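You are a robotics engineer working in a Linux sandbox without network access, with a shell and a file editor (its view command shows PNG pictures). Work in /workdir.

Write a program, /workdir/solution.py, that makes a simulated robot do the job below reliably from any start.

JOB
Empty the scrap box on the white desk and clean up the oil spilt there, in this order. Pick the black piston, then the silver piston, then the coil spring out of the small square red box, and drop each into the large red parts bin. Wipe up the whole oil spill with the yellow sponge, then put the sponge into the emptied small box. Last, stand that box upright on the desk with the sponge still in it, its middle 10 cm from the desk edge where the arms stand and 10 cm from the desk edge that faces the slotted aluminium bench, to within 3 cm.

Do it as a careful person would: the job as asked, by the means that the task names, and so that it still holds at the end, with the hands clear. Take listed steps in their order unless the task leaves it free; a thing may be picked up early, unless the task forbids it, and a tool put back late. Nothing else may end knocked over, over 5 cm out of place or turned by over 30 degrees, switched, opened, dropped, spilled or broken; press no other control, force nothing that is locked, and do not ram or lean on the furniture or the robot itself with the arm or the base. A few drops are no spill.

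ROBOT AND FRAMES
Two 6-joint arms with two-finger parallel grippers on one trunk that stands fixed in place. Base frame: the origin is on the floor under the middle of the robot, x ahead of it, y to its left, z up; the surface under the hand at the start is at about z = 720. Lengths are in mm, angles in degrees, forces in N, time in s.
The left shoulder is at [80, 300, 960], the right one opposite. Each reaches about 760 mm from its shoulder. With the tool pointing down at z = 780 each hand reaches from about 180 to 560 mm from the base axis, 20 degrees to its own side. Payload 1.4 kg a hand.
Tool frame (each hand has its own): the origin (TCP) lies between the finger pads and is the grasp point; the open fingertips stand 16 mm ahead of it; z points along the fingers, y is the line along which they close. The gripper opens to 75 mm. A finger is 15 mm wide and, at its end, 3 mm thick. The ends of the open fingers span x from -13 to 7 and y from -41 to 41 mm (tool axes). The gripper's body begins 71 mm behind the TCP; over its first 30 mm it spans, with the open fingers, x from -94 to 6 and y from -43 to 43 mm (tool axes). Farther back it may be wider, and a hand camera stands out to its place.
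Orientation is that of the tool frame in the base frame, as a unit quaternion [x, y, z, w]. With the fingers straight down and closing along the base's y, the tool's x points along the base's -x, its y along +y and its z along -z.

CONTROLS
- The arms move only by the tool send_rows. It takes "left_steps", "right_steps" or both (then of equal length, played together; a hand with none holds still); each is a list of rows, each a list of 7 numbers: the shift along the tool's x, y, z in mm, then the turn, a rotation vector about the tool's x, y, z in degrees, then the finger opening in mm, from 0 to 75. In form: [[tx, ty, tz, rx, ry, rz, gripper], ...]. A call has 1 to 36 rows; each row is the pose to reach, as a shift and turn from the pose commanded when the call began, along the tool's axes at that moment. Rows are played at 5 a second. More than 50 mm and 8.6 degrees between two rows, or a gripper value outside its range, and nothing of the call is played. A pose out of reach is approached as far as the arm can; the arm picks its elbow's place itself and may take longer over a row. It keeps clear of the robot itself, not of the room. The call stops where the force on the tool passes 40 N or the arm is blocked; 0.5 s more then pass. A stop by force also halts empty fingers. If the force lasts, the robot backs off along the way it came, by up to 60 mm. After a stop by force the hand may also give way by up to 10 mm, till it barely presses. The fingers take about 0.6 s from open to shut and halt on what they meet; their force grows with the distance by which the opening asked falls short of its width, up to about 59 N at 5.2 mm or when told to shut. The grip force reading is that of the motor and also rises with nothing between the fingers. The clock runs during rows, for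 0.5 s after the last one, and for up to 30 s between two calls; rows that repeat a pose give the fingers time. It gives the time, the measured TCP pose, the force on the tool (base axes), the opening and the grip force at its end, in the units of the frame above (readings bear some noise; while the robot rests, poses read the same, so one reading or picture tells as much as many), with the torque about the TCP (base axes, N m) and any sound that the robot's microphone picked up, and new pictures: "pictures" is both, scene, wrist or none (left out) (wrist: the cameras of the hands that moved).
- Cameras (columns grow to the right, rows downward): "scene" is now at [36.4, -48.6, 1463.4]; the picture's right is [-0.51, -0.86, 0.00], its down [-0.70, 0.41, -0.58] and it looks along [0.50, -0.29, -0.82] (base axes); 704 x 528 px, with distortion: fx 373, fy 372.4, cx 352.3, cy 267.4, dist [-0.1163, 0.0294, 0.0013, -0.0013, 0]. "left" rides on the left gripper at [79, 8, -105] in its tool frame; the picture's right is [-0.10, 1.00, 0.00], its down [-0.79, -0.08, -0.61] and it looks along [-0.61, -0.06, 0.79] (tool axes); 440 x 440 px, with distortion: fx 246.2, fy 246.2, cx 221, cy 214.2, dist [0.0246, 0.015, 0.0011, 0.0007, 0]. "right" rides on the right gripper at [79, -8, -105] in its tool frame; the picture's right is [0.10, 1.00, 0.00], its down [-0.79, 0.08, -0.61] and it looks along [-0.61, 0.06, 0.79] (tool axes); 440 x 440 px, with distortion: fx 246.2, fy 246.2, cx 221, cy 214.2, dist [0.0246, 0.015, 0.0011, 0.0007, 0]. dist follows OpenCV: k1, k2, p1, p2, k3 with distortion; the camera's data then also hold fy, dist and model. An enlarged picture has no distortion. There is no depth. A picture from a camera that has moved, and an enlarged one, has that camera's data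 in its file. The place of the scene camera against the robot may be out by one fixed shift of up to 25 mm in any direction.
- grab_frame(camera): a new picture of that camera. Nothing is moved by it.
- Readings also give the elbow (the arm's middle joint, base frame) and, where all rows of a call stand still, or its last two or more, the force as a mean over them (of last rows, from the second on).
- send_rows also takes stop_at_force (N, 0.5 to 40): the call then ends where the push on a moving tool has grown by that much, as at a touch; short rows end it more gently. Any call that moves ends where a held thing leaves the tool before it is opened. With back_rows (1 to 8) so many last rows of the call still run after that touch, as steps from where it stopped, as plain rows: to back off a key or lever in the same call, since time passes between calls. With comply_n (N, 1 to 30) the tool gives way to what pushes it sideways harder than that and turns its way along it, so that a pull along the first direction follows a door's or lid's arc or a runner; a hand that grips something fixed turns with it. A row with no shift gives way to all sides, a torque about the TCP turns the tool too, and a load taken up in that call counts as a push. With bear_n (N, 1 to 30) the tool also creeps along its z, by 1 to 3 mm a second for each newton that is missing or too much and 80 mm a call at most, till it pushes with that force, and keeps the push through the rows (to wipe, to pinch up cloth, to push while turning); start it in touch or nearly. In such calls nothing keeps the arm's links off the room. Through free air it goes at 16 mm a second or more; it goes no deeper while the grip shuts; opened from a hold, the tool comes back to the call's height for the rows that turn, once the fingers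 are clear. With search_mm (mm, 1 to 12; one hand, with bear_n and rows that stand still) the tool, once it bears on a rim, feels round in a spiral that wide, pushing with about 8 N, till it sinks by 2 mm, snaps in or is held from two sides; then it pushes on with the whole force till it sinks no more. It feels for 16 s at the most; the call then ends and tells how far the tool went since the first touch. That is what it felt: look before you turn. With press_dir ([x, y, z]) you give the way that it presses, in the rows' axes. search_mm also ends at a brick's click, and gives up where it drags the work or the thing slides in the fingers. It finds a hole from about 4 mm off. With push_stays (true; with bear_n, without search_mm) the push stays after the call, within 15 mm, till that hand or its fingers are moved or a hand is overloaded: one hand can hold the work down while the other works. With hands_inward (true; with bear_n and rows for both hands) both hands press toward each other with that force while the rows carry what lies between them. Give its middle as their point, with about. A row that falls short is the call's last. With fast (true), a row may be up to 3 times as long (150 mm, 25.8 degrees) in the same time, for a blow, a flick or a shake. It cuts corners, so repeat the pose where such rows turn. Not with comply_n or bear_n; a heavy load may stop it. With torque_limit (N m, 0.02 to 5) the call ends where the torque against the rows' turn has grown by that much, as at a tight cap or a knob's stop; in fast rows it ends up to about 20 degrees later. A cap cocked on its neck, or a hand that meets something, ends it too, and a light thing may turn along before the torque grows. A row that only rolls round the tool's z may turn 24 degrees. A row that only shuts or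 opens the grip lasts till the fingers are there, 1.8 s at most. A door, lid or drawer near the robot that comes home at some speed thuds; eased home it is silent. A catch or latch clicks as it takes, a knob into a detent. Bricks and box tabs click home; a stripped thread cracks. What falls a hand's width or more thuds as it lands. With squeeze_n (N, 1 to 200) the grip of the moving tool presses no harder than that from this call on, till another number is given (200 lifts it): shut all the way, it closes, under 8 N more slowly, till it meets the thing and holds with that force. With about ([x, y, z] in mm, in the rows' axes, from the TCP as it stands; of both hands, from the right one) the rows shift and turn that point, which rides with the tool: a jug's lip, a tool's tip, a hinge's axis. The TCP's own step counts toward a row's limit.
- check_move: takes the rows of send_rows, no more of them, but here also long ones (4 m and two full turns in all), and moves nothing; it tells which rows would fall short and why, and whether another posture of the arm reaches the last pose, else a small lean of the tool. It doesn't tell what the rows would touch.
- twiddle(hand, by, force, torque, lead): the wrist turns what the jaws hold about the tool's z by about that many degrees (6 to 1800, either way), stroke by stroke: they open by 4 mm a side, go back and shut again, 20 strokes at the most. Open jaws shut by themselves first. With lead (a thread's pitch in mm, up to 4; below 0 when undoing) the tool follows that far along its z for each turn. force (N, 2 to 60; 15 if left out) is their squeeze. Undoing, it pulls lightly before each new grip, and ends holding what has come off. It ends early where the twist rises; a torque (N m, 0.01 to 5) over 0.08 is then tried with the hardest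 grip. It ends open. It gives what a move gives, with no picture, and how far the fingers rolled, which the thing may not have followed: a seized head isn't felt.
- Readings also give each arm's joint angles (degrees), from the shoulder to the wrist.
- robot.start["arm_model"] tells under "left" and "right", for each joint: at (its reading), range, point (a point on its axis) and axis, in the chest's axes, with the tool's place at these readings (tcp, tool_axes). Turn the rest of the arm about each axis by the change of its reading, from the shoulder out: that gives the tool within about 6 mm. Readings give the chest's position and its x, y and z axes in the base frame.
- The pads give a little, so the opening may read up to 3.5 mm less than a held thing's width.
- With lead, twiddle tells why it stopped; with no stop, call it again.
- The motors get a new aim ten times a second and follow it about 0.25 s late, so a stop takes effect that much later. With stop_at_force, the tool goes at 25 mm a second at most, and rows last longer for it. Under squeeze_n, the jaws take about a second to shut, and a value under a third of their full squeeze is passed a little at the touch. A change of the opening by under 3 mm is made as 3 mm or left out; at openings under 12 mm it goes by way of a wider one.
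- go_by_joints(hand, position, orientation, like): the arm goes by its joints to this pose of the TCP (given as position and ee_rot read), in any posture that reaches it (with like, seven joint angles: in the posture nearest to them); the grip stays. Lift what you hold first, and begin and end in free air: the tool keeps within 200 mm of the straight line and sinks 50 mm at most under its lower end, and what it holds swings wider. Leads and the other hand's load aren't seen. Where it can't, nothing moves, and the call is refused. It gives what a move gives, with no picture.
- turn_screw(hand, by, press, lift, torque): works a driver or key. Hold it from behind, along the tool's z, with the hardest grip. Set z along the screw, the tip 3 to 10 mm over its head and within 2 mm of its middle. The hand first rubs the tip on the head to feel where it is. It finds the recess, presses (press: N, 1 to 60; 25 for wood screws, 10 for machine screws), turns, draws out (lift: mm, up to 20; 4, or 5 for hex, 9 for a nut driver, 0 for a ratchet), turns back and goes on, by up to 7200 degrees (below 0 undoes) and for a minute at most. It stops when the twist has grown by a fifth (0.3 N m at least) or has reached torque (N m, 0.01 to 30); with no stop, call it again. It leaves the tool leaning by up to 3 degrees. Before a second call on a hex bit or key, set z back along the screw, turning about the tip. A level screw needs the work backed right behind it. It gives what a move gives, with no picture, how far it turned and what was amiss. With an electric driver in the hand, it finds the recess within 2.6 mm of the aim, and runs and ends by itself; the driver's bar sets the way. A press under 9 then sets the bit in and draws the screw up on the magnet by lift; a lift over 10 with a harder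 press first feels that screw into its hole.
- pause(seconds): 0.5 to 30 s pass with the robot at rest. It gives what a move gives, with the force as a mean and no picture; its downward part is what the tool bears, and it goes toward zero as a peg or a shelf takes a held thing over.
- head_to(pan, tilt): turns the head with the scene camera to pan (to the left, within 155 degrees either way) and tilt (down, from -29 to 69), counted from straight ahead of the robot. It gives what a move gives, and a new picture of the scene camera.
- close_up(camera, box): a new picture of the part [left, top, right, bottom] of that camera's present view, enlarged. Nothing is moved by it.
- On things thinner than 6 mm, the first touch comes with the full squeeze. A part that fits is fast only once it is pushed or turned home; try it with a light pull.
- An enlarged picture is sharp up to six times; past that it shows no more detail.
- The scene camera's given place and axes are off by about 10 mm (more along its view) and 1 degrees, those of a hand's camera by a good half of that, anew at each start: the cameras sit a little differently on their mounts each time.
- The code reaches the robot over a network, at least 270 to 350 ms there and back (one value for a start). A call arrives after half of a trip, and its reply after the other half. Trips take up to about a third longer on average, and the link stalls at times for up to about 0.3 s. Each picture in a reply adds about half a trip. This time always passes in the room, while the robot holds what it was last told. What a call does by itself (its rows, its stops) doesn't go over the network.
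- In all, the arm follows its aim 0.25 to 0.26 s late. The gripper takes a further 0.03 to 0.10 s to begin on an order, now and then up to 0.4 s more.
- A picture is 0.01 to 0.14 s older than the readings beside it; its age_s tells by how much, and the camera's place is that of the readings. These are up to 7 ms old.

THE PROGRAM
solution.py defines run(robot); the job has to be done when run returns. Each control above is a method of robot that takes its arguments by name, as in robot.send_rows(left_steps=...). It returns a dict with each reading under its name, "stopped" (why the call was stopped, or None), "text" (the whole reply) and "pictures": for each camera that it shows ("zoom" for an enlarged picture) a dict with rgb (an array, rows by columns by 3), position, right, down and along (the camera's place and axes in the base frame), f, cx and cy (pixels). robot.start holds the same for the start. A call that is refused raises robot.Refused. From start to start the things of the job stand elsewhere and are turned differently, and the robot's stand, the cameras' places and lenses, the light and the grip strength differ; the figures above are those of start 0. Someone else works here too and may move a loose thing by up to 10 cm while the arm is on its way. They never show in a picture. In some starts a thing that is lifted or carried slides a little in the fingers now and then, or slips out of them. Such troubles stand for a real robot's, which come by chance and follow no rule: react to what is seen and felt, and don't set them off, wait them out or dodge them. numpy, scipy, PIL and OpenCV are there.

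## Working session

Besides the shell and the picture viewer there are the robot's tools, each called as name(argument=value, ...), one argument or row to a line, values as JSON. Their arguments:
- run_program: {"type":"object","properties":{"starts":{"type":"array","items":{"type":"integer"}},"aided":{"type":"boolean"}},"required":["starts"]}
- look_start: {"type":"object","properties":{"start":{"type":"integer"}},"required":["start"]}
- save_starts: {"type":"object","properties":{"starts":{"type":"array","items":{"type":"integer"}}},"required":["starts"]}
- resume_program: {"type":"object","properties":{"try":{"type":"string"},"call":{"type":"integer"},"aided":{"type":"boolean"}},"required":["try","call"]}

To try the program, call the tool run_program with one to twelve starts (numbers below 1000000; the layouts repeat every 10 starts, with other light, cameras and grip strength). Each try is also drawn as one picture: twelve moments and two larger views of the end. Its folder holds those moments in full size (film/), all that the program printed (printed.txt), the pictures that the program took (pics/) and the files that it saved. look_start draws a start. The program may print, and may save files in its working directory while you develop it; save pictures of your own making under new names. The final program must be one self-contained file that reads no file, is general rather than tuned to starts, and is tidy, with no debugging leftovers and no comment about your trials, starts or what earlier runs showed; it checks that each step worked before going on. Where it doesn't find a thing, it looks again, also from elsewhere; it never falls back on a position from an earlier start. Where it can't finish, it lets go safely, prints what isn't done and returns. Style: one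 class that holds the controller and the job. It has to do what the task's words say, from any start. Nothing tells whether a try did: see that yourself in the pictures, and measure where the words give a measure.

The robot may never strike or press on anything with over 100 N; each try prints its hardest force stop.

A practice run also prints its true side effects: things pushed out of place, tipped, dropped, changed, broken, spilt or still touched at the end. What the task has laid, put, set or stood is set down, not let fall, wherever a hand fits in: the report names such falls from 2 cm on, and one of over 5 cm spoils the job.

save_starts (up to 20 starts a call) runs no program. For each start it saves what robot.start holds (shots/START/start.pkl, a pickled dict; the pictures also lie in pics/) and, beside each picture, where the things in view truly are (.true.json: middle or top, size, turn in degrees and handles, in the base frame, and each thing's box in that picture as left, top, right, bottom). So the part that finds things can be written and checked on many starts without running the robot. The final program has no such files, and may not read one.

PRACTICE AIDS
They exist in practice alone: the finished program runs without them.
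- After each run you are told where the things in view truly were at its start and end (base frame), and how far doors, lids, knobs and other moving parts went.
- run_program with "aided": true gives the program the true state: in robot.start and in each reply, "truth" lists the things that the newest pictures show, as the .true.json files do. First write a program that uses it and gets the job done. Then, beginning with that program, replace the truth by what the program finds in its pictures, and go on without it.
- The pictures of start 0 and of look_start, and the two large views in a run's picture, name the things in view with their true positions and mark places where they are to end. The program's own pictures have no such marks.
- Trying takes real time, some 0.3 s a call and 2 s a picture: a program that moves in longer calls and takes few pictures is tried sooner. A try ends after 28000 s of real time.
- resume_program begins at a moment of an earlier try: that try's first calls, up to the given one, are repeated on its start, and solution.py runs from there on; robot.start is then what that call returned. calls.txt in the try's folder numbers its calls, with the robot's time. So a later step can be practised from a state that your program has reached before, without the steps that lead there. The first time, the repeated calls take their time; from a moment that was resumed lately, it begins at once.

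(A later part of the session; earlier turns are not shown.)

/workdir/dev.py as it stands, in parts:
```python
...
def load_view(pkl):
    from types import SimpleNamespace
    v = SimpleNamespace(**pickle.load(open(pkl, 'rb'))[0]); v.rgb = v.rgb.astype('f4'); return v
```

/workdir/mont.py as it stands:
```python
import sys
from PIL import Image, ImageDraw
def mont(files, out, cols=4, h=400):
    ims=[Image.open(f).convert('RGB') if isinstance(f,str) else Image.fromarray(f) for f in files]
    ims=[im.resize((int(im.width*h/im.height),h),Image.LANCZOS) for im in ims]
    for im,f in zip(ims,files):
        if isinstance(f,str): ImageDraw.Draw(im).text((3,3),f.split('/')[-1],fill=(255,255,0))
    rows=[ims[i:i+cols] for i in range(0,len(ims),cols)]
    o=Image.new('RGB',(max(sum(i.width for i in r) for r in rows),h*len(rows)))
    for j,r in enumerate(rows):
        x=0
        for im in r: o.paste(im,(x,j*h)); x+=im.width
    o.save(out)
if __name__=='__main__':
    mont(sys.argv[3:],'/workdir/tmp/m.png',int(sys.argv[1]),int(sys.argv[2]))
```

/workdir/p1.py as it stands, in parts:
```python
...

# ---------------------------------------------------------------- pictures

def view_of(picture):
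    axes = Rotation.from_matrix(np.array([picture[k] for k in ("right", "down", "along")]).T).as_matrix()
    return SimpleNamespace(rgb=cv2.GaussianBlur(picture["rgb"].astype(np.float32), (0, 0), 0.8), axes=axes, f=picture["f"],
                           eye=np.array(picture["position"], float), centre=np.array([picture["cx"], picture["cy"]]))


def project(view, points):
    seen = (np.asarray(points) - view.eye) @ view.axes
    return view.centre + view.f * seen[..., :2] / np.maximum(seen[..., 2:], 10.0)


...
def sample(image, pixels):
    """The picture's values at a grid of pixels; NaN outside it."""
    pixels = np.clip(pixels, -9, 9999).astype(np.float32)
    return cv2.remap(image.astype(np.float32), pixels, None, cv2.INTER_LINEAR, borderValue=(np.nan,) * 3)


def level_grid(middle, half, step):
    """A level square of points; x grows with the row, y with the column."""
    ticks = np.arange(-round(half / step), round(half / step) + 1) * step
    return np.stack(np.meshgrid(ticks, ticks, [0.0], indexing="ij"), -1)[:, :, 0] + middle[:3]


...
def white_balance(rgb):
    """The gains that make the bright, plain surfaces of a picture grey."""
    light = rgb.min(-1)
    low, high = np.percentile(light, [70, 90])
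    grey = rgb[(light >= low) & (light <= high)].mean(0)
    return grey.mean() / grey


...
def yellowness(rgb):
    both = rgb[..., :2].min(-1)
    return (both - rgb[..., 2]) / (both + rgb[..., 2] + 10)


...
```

resume_program(
  try="005_start0",
  call=145,
  aided=true,
)

```text
start 0: the program ran to its end; ended at 329 s after 34 calls; force stops 0; side effects: wiper is still touched; picture: runs/007_start0/film.png
truly, at the start (base frame, mm): large piston middle [439.0, -233.0, 735.0], turned 163.0 degrees; parts bin middle [630.0, -118.0, 784.0], turned 93.0 degrees; small piston middle [398.0, -255.0, 735.0], turned 163.0 degrees; coil spring middle [429.0, -265.0, 732.0], turned 163.0 degrees; sponge middle [320.0, -170.0, 731.0]; reject box middle [419.0, -244.0, 740.0], turned 163.0 degrees; white desk top [520.0, -150.0, 720.0], turned -180.0 degrees; cap pusher middle [655.0, 417.0, 840.0], slid to 0.0 (shut 0.0, open 74.0); space bar middle [551.0, -520.0, 744.0], slid to -0.0 (shut 0.0, open 2.0); network cable middle [535.0, -78.0, 727.0]; hex bolt middle [612.0, -143.0, 729.0], turned 102.0 degrees; hex bolt middle [609.0, -93.0, 730.0], turned 169.0 degrees; hex bolt middle [655.0, -141.0, 729.0], turned -32.0 degrees; laptop middle [569.0, -545.0, 736.0], turned -93.0 degrees; hex bolt middle [652.0, -91.0, 730.0], turned 35.0 degrees; hex bolt middle [696.0, -139.0, 729.0], turned -166.0 degrees
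truly, at the end (base frame, mm): large piston middle [629.0, -87.0, 735.0], turned -33.0 degrees; parts bin middle [648.0, -120.0, 783.0], turned 92.0 degrees; sponge middle [305.0, -415.0, 952.0]; reject box middle [419.0, -244.0, 740.0], turned 163.0 degrees; white desk top [520.0, -150.0, 720.0], turned -180.0 degrees; cap pusher middle [655.0, 417.0, 840.0], slid to 0.0 (shut 0.0, open 74.0); space bar middle [551.0, -520.0, 744.0], slid to -0.0 (shut 0.0, open 2.0); sticky note middle [476.0, -659.0, 744.0], turned -89.0 degrees; laptop middle [569.0, -545.0, 736.0], turned -93.0 degrees; large piston middle [788.0, 268.0, 828.0], turned -180.0 degrees; small piston middle [788.0, 242.0, 828.0], turned -180.0 degrees; escape key middle [654.0, -403.0, 744.0], slid to -0.0 (shut 0.0, open 2.0); large piston middle [814.0, 268.0, 828.0], turned -180.0 degrees; small piston middle [814.0, 242.0, 828.0], turned -180.0 degrees; enter key middle [585.0, -649.0, 744.0], slid to -0.0 (shut 0.0, open 2.0); network cable middle [539.0, -76.0, 730.0]
truly, parts that move: cap pusher slides from 0 (shut) to 74 (open) mm: 0 at the start, 0 to 0 on the way, 0 at the end; space bar slides from 0 (shut) to 2 (open) mm: -0 at the start, -0 to -0 on the way, -0 at the end; escape key slides from 0 (shut) to 2 (open) mm: -0 at the start, -0 to -0 on the way, -0 at the end; enter key slides from 0 (shut) to 2 (open) mm: -0 at the start, -0 to -0 on the way, -0 at the end
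```

```bash
cd /workdir && cut -c1-170 runs/007_start0/log.txt; python3 mont.py 4 330 runs/007_start0/v*.jpg
```

```text
   TRUTH large piston [616. -91. 737.   0.  83.] -28.0 
   TRUTH parts bin [ 630. -118.  784.   93.    1.] 93.0 
   TRUTH small piston [ 596. -126.  736.    0.    1.] 170.0 
   TRUTH coil spring [ 676. -134.  733.    0.   90.] 117.0 
   TRUTH sponge [ 320. -170.  731.    0.    0.]  [[289.0, -192.0, 732.0], [353.0, -189.0, 732.0], [351.0, -148.0, 732.0], [287.0, -151.0, 732.0]]
   TRUTH reject box [ 419. -244.  740.  163.    0.] 163.0 
  #1 pause[0] t=245.0 p=[316.0, -163.6, 744.8] F=[0.0, 0.3, -2.0] w=58.5/0.2 
  #2 grab_frame scene None
  #3 send_rows[2] t=246.8 p=[316.0, -163.3, 744.7] F=[0.4, 0.1, -1.6] w=21.7/4.9 ['stopped in row 2 (right hand): the held thing left the tool; the commanded pose is now 
  #4 send_rows[7] t=249.0 p=[317.4, -162.2, 769.3] F=[0.4, -0.6, -2.4] w=21.3/5.2 
   TRUTH sponge [ 321. -170.  753.    0.    0.]  [[293.0, -193.0, 745.0], [351.0, -190.0, 744.0], [349.0, -147.0, 744.0], [291.0, -150.0, 745.0]]
 move to [ 316.  -163.3  769.6    4.1   19.9   -0.2] err [ 1.4  1.1 -0.4 -0.  -0.1 -0.1] True
  #5 close_up right [145, 99, 329, 283]
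  #6 send_rows[21] t=254.9 p=[302.8, -418.9, 957.4] F=[-2.6, 2.0, -1.8] w=21.3/4.7 
   TRUTH sponge [ 308. -413.  941.    0.    0.]  [[327.0, -445.0, 948.0], [343.0, -408.0, 941.0], [291.0, -381.0, 937.0], [272.0, -420.0, 934.0]]
 move to [ 300. -420.  960.  -25.   15.    0.] err [ 2.8  1.1 -2.7  0.3 -0.6  0.2] True
  #7 close_up scene [249, 265, 400, 379]
  #8 send_rows[27] t=262.0 p=[442.8, -28.8, 776.8] F=[-3.0, -3.1, -0.8] w=21.3/5.3 
   TRUTH sponge [448. -39. 760.   0.   0.]  [[477.0, -62.0, 751.0], [478.0, -18.0, 751.0], [420.0, -17.0, 752.0], [419.0, -60.0, 752.0]]
 move to [440.  -30.  774.6   0.   20.    0. ] err [ 2.8  1.2  2.1 -0.2 -0.2  0.5] True
  #9 send_rows[10] t=264.8 p=[444.2, -30.0, 748.4] F=[-2.0, -1.9, 2.2] w=21.3/4.9 
   TRUTH large piston [632. -91. 736.   0.  83.] -32.0 
   TRUTH parts bin [ 647. -119.  783.   91.    0.] 91.0 
   TRUTH small piston [ 611. -125.  735.    0.    0.] 168.0 
   TRUTH coil spring [ 693. -137.  732.    0.   90.] 115.0 
   TRUTH sponge [451. -41. 732.   0.   0.]  [[480.0, -64.0, 724.0], [480.0, -20.0, 724.0], [423.0, -19.0, 723.0], [422.0, -62.0, 723.0]]
 move to [440.  -30.  744.6   0.   20.    0. ] err [ 4.2  0.   3.7 -0.1  1.1 -0.4] True
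  #10 send_rows[4] t=266.4 p=[444.2, -30.1, 746.8] F=[-0.8, -0.9, 2.7] w=21.7/5.8 
   TRUTH large piston [629. -87. 735.   0.  84.] -33.0 
  #11 send_rows[12] t=269.6 p=[448.2, -144.9, 742.9] F=[2.6, 3.4, 0.5] w=21.7/6.0 
   TRUTH sponge [ 452. -148.  731.    0.    0.]  [[422.0, -169.0, 731.0], [482.0, -169.0, 731.0], [481.0, -127.0, 723.0], [423.0, -126.0, 722.0]]
  #12 close_up right [145, 99, 329, 283]
  #13 send_rows[2] t=271.3 p=[447.9, -145.6, 743.6] F=[3.0, 4.0, -0.6] w=21.7/5.9 
  #14 send_rows[8] t=273.7 p=[443.1, -151.1, 794.8] F=[0.2, -0.3, -3.4] w=21.3/4.6 
   TRUTH sponge [ 446. -156.  779.    0.    0.]  [[417.0, -177.0, 770.0], [475.0, -178.0, 769.0], [474.0, -134.0, 770.0], [417.0, -134.0, 770.0]]
 move to [ 447.9 -145.6  793.5    0.5   21.2    1.1] err [-4.8 -5.5  1.2  0.3 -1.  -1.2] True
  #15 send_rows[26] t=280.1 p=[298.1, -421.7, 967.7] F=[-2.8, 1.8, -3.3] w=21.3/5.5 
   TRUTH sponge [ 303. -416.  952.    0.    0.]  [[323.0, -448.0, 958.0], [339.0, -411.0, 951.0], [287.0, -383.0, 946.0], [267.0, -422.0, 944.0]]
 move to [ 300. -420.  960.  -25.   15.    0.] err [-1.9 -1.7  7.6 -0.2  0.1 -0.9] True
  #16 close_up scene [249, 265, 400, 379]
  #17 send_rows[27] t=287.2 p=[389.8, -33.3, 779.5] F=[-2.1, -2.8, 1.4] w=21.3/5.0 
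   TRUTH sponge [396. -45. 763.   0.   0.]  [[367.0, -66.0, 754.0], [425.0, -68.0, 755.0], [425.0, -24.0, 754.0], [368.0, -23.0, 753.0]]
 move to [385.  -30.  774.6   0.   20.    0. ] err [ 4.8 -3.3  4.8 -0.3  0.7 -0.6] True
  #18 send_rows[10] t=290.0 p=[387.0, -31.2, 747.6] F=[0.9, -0.5, 2.2] w=21.7/5.1 
   TRUTH sponge [394. -43. 732.   0.   0.]  [[365.0, -65.0, 724.0], [423.0, -66.0, 724.0], [423.0, -22.0, 723.0], [365.0, -22.0, 733.0]]
 move to [385.  -30.  744.6   0.   20.    0. ] err [ 2.  -1.2  2.9  0.1  0.5 -0.6] True
  #19 send_rows[4] t=291.6 p=[387.7, -30.5, 743.8] F=[-1.2, 0.2, 4.5] w=21.7/6.1 
  #20 send_rows[12] t=294.8 p=[396.9, -141.4, 741.5] F=[2.2, 3.4, 1.7] w=21.7/6.5 
   TRUTH sponge [ 402. -145.  731.    0.    0.]  [[372.0, -165.0, 731.0], [432.0, -166.0, 731.0], [431.0, -124.0, 723.0], [373.0, -124.0, 722.0]]
  #21 close_up right [145, 99, 329, 283]
  #22 send_rows[2] t=296.5 p=[392.4, -148.0, 743.9] F=[3.5, 1.9, -1.3] w=21.7/5.2 
   TRUTH sponge [ 397. -153.  731.    0.    0.]  [[367.0, -173.0, 731.0], [427.0, -174.0, 732.0], [426.0, -132.0, 723.0], [368.0, -131.0, 722.0]]
  #23 send_rows[8] t=298.9 p=[388.0, -152.0, 798.2] F=[0.8, -0.5, -2.5] w=21.3/5.4 
   TRUTH sponge [ 392. -158.  782.    0.    0.]  [[363.0, -179.0, 773.0], [421.0, -180.0, 773.0], [420.0, -137.0, 774.0], [363.0, -136.0, 773.0]]
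 move to [ 392.4 -148.   793.8   -0.1   21.3    1.3] err [-4.4 -4.   4.3  0.3 -0.8 -1.3] True
  #24 send_rows[21] t=304.3 p=[300.9, -420.3, 966.3] F=[-1.6, 1.8, -2.0] w=21.3/4.9 
   TRUTH sponge [ 307. -415.  950.    0.    0.]  [[326.0, -446.0, 957.0], [341.0, -406.0, 941.0], [290.0, -382.0, 945.0], [271.0, -421.0, 942.0]]
 move to [ 300. -420.  960.  -25.   15.    0.] err [ 0.9 -0.3  6.2  0.3  0.7  0.2] True
  #25 close_up scene [249, 265, 400, 379]
  #26 send_rows[27] t=311.4 p=[413.4, -31.8, 781.3] F=[-2.2, -3.5, 1.7] w=21.3/4.8 
   TRUTH sponge [420. -43. 765.   0.   0.]  [[391.0, -64.0, 756.0], [449.0, -65.0, 756.0], [449.0, -21.0, 756.0], [392.0, -20.0, 755.0]]
 move to [410.  -30.  774.6   0.   20.    0. ] err [ 3.4 -1.8  6.6 -0.   1.  -0.6] True
  #27 send_rows[10] t=314.2 p=[410.8, -31.2, 747.8] F=[-0.9, -0.6, 2.9] w=21.7/5.3 
   TRUTH sponge [417. -42. 732.   0.   0.]  [[388.0, -63.0, 723.0], [446.0, -64.0, 723.0], [446.0, -20.0, 723.0], [389.0, -20.0, 723.0]]
 move to [410.  -30.  744.6   0.   20.    0. ] err [ 0.8 -1.2  3.1  0.2  0.3  0.1] True
  #28 send_rows[4] t=315.9 p=[412.4, -29.5, 741.4] F=[-2.9, -1.8, 7.8] w=21.7/6.1 
   TRUTH sponge [418. -40. 731.   0.   0.]  [[389.0, -61.0, 722.0], [448.0, -62.0, 721.0], [447.0, -20.0, 731.0], [388.0, -19.0, 721.0]]
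  #29 send_rows[12] t=319.1 p=[426.5, -123.5, 741.9] F=[2.3, 5.5, 3.1] w=21.3/3.5 
   TRUTH sponge [ 432. -125.  731.    0.    0.]  [[403.0, -147.0, 739.0], [462.0, -146.0, 740.0], [460.0, -102.0, 724.0], [403.0, -104.0, 723.0]]
  #30 close_up right [145, 99, 329, 283]
  #31 send_rows[2] t=320.8 p=[415.7, -148.5, 743.8] F=[3.4, 1.9, -2.3] w=21.7/5.3 
   TRUTH sponge [ 420. -153.  731.    0.    0.]  [[390.0, -173.0, 731.0], [450.0, -173.0, 732.0], [449.0, -131.0, 723.0], [391.0, -131.0, 722.0]]
  #32 send_rows[8] t=323.2 p=[408.0, -153.5, 796.0] F=[-0.1, -0.1, -3.2] w=21.3/5.5 
   TRUTH sponge [ 412. -159.  780.    0.    0.]  [[383.0, -181.0, 772.0], [441.0, -180.0, 780.0], [440.0, -137.0, 771.0], [383.0, -137.0, 772.0]]
 move to [ 415.7 -148.5  793.7   -0.1   21.     1.5] err [-7.7 -5.   2.2  0.1 -1.2 -1.3] True
  #33 send_rows[22] t=328.7 p=[299.8, -420.2, 967.8] F=[-1.9, 1.4, -2.5] w=21.3/5.2 
   TRUTH sponge [ 305. -415.  952.    0.    0.]  [[325.0, -446.0, 958.0], [340.0, -406.0, 942.0], [289.0, -382.0, 947.0], [270.0, -422.0, 944.0]]
 move to [ 300. -420.  960.  -25.   15.    0.] err [-0.2 -0.2  7.7  0.4  0.3 -0.4] True
  #34 close_up scene [249, 265, 400, 379]
```

View /workdir/tmp/m.png

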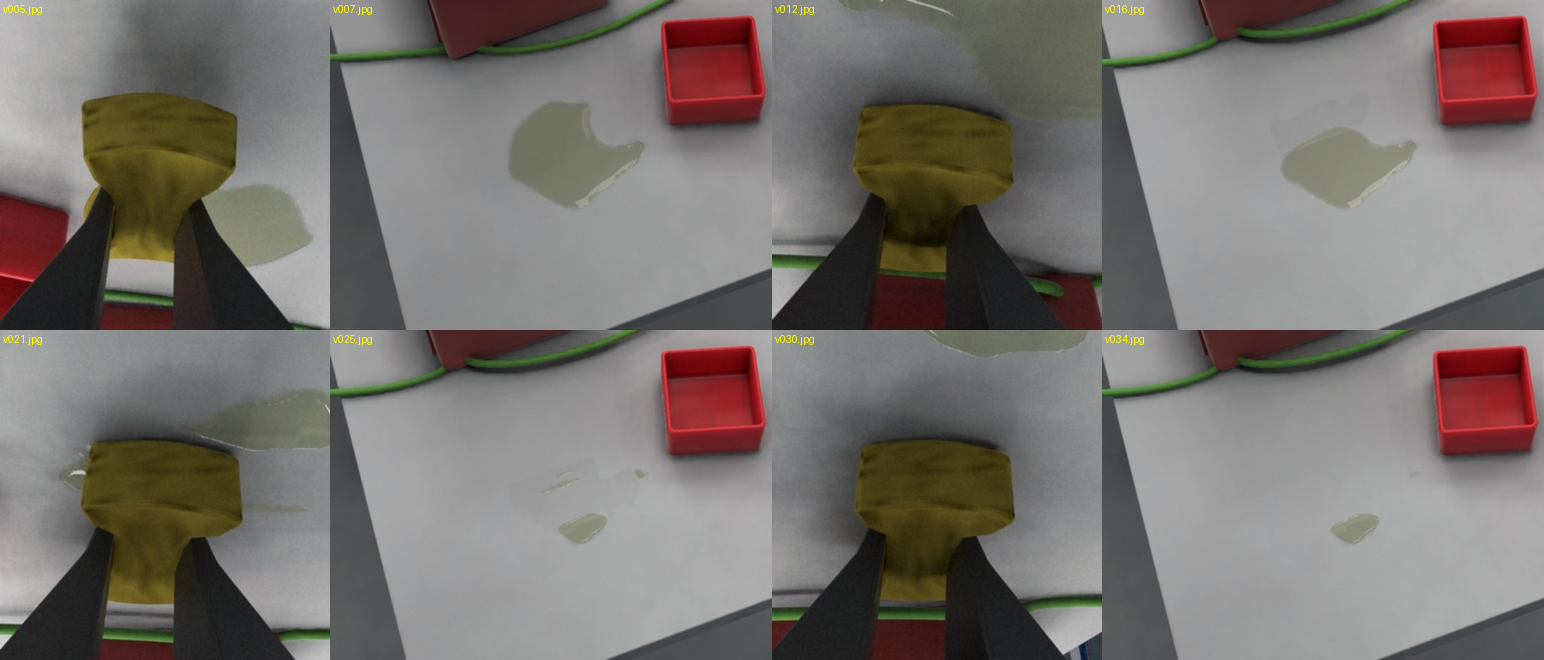

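```bash
cd /workdir && grep -o "stopped in row.*" runs/007_start0/log.txt; cat > tmp/an9.py <<'EOF'
import sys; sys.path.insert(0,'/workdir')
from p1 import *
import dev, pickle, mont
ims=[]
for f in ['runs/005_start0/v014.pkl','runs/007_start0/v007.pkl','runs/007_start0/v025.pkl','runs/007_start0/v034.pkl']:
    v=dev.load_view(f); t=yellowness(cv2.GaussianBlur(v.rgb,(0,0),1)); ims.append(np.repeat(((t+0.05)/0.2*255).clip(0,255).astype('u1')[...,None],3,2))
for s in range(20):
    st=pickle.load(open(f'shots/{s}/start.pkl','rb')); v=view_of(st['pictures']['scene']); v.rgb*=white_balance(v.rgb)
    import json
    T={t['name']:t for t in json.load(open(f'shots/{s}/pics/000_scene.true.json'))}
    D=np.array(T['white desk'].get('top',T['white desk'].get('centre')))
    g=level_grid(D+[-110,45,0],130,1.0)
    t=sample(yellowness(v.rgb),project(v,g))[::-1,::-1]
    print(s, 'desk %.3f'%np.nanmedian(t),'oil %.3f'%np.nanmedian(t[120:140,120:140]),'noise %.4f'%np.nanstd(t[190:230,40:80]))
    if s<12: ims.append(np.repeat(((np.nan_to_num(t)+0.05)/0.2*255).clip(0,255).astype('u1')[...,None],3,2))
mont.mont(ims,'tmp/m.png',4,280)
EOF
python3 tmp/an9.py
```

```text
stopped in row 2 (right hand): the held thing left the tool; the commanded pose is now the measured one']Traceback (most recent call last):
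  File "/workdir/tmp/an9.py", line 10, in <module>
    T={t['name']:t for t in json.load(open(f'shots/{s}/pics/000_scene.true.json'))}
       ~^^^^^^^^
TypeError: string indices must be integers, not 'str'
```

View /workdir/tmp/m.png

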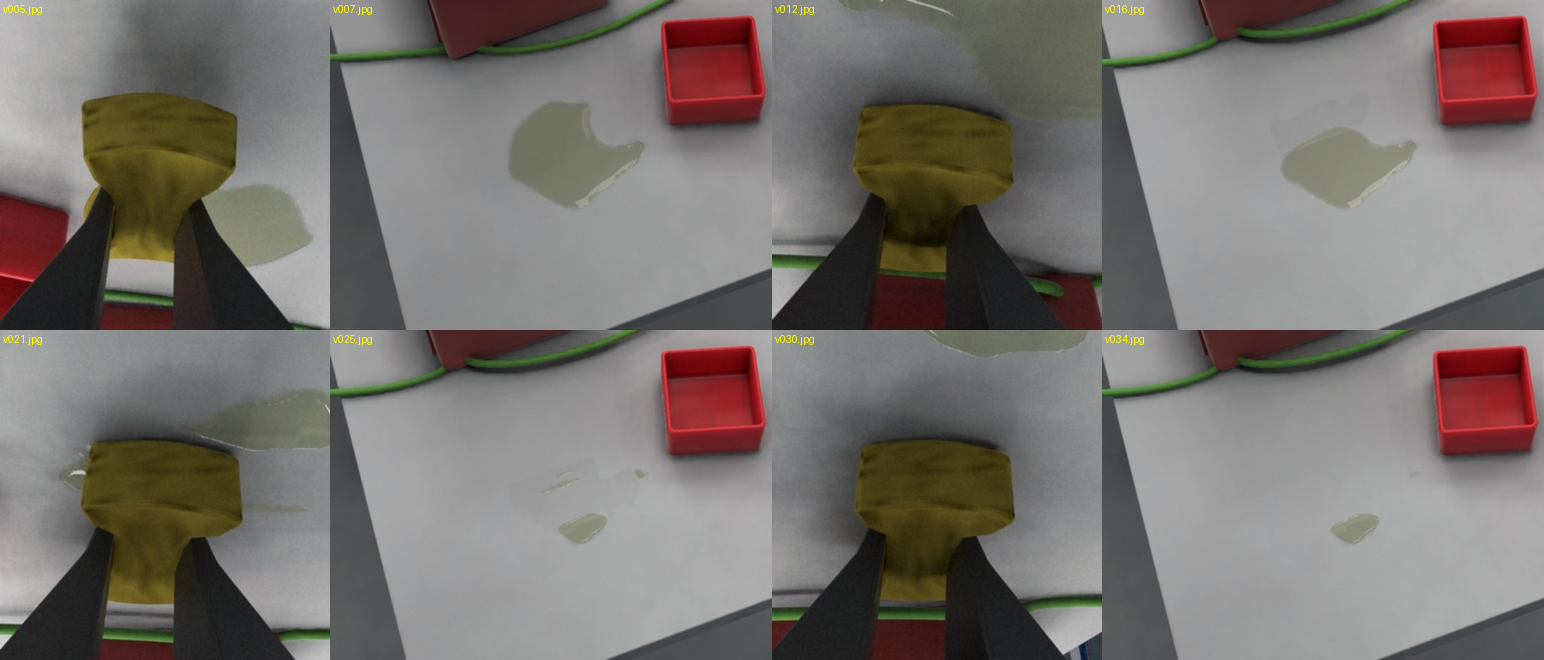

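```bash
cd /workdir && sed -i "s/000_scene.true.json'))}/000_scene.true.json'))['things']}/" tmp/an9.py && python3 tmp/an9.py
```

```text
0 desk 0.006 oil 0.093 noise 0.0009
1 desk 0.006 oil 0.092 noise 0.0018
2 desk 0.003 oil 0.087 noise 0.0009
3 desk 0.008 oil 0.085 noise 0.0011
4 desk 0.010 oil 0.079 noise 0.0020
5 desk 0.009 oil 0.058 noise 0.0009
6 desk 0.004 oil 0.083 noise 0.0010
7 desk -0.000 oil 0.084 noise 0.0017
8 desk -0.000 oil 0.088 noise 0.0013
9 desk 0.002 oil 0.090 noise 0.0011
10 desk 0.008 oil 0.094 noise 0.0013
11 desk 0.006 oil 0.086 noise 0.0013
12 desk 0.006 oil 0.081 noise 0.0015
13 desk 0.003 oil 0.086 noise 0.0010
14 desk 0.002 oil 0.081 noise 0.0016
15 desk 0.006 oil 0.075 noise 0.0016
16 desk 0.008 oil 0.079 noise 0.0007
17 desk 0.007 oil 0.088 noise 0.0015
18 desk 0.008 oil 0.094 noise 0.0024
19 desk 0.000 oil 0.067 noise 0.0012
```

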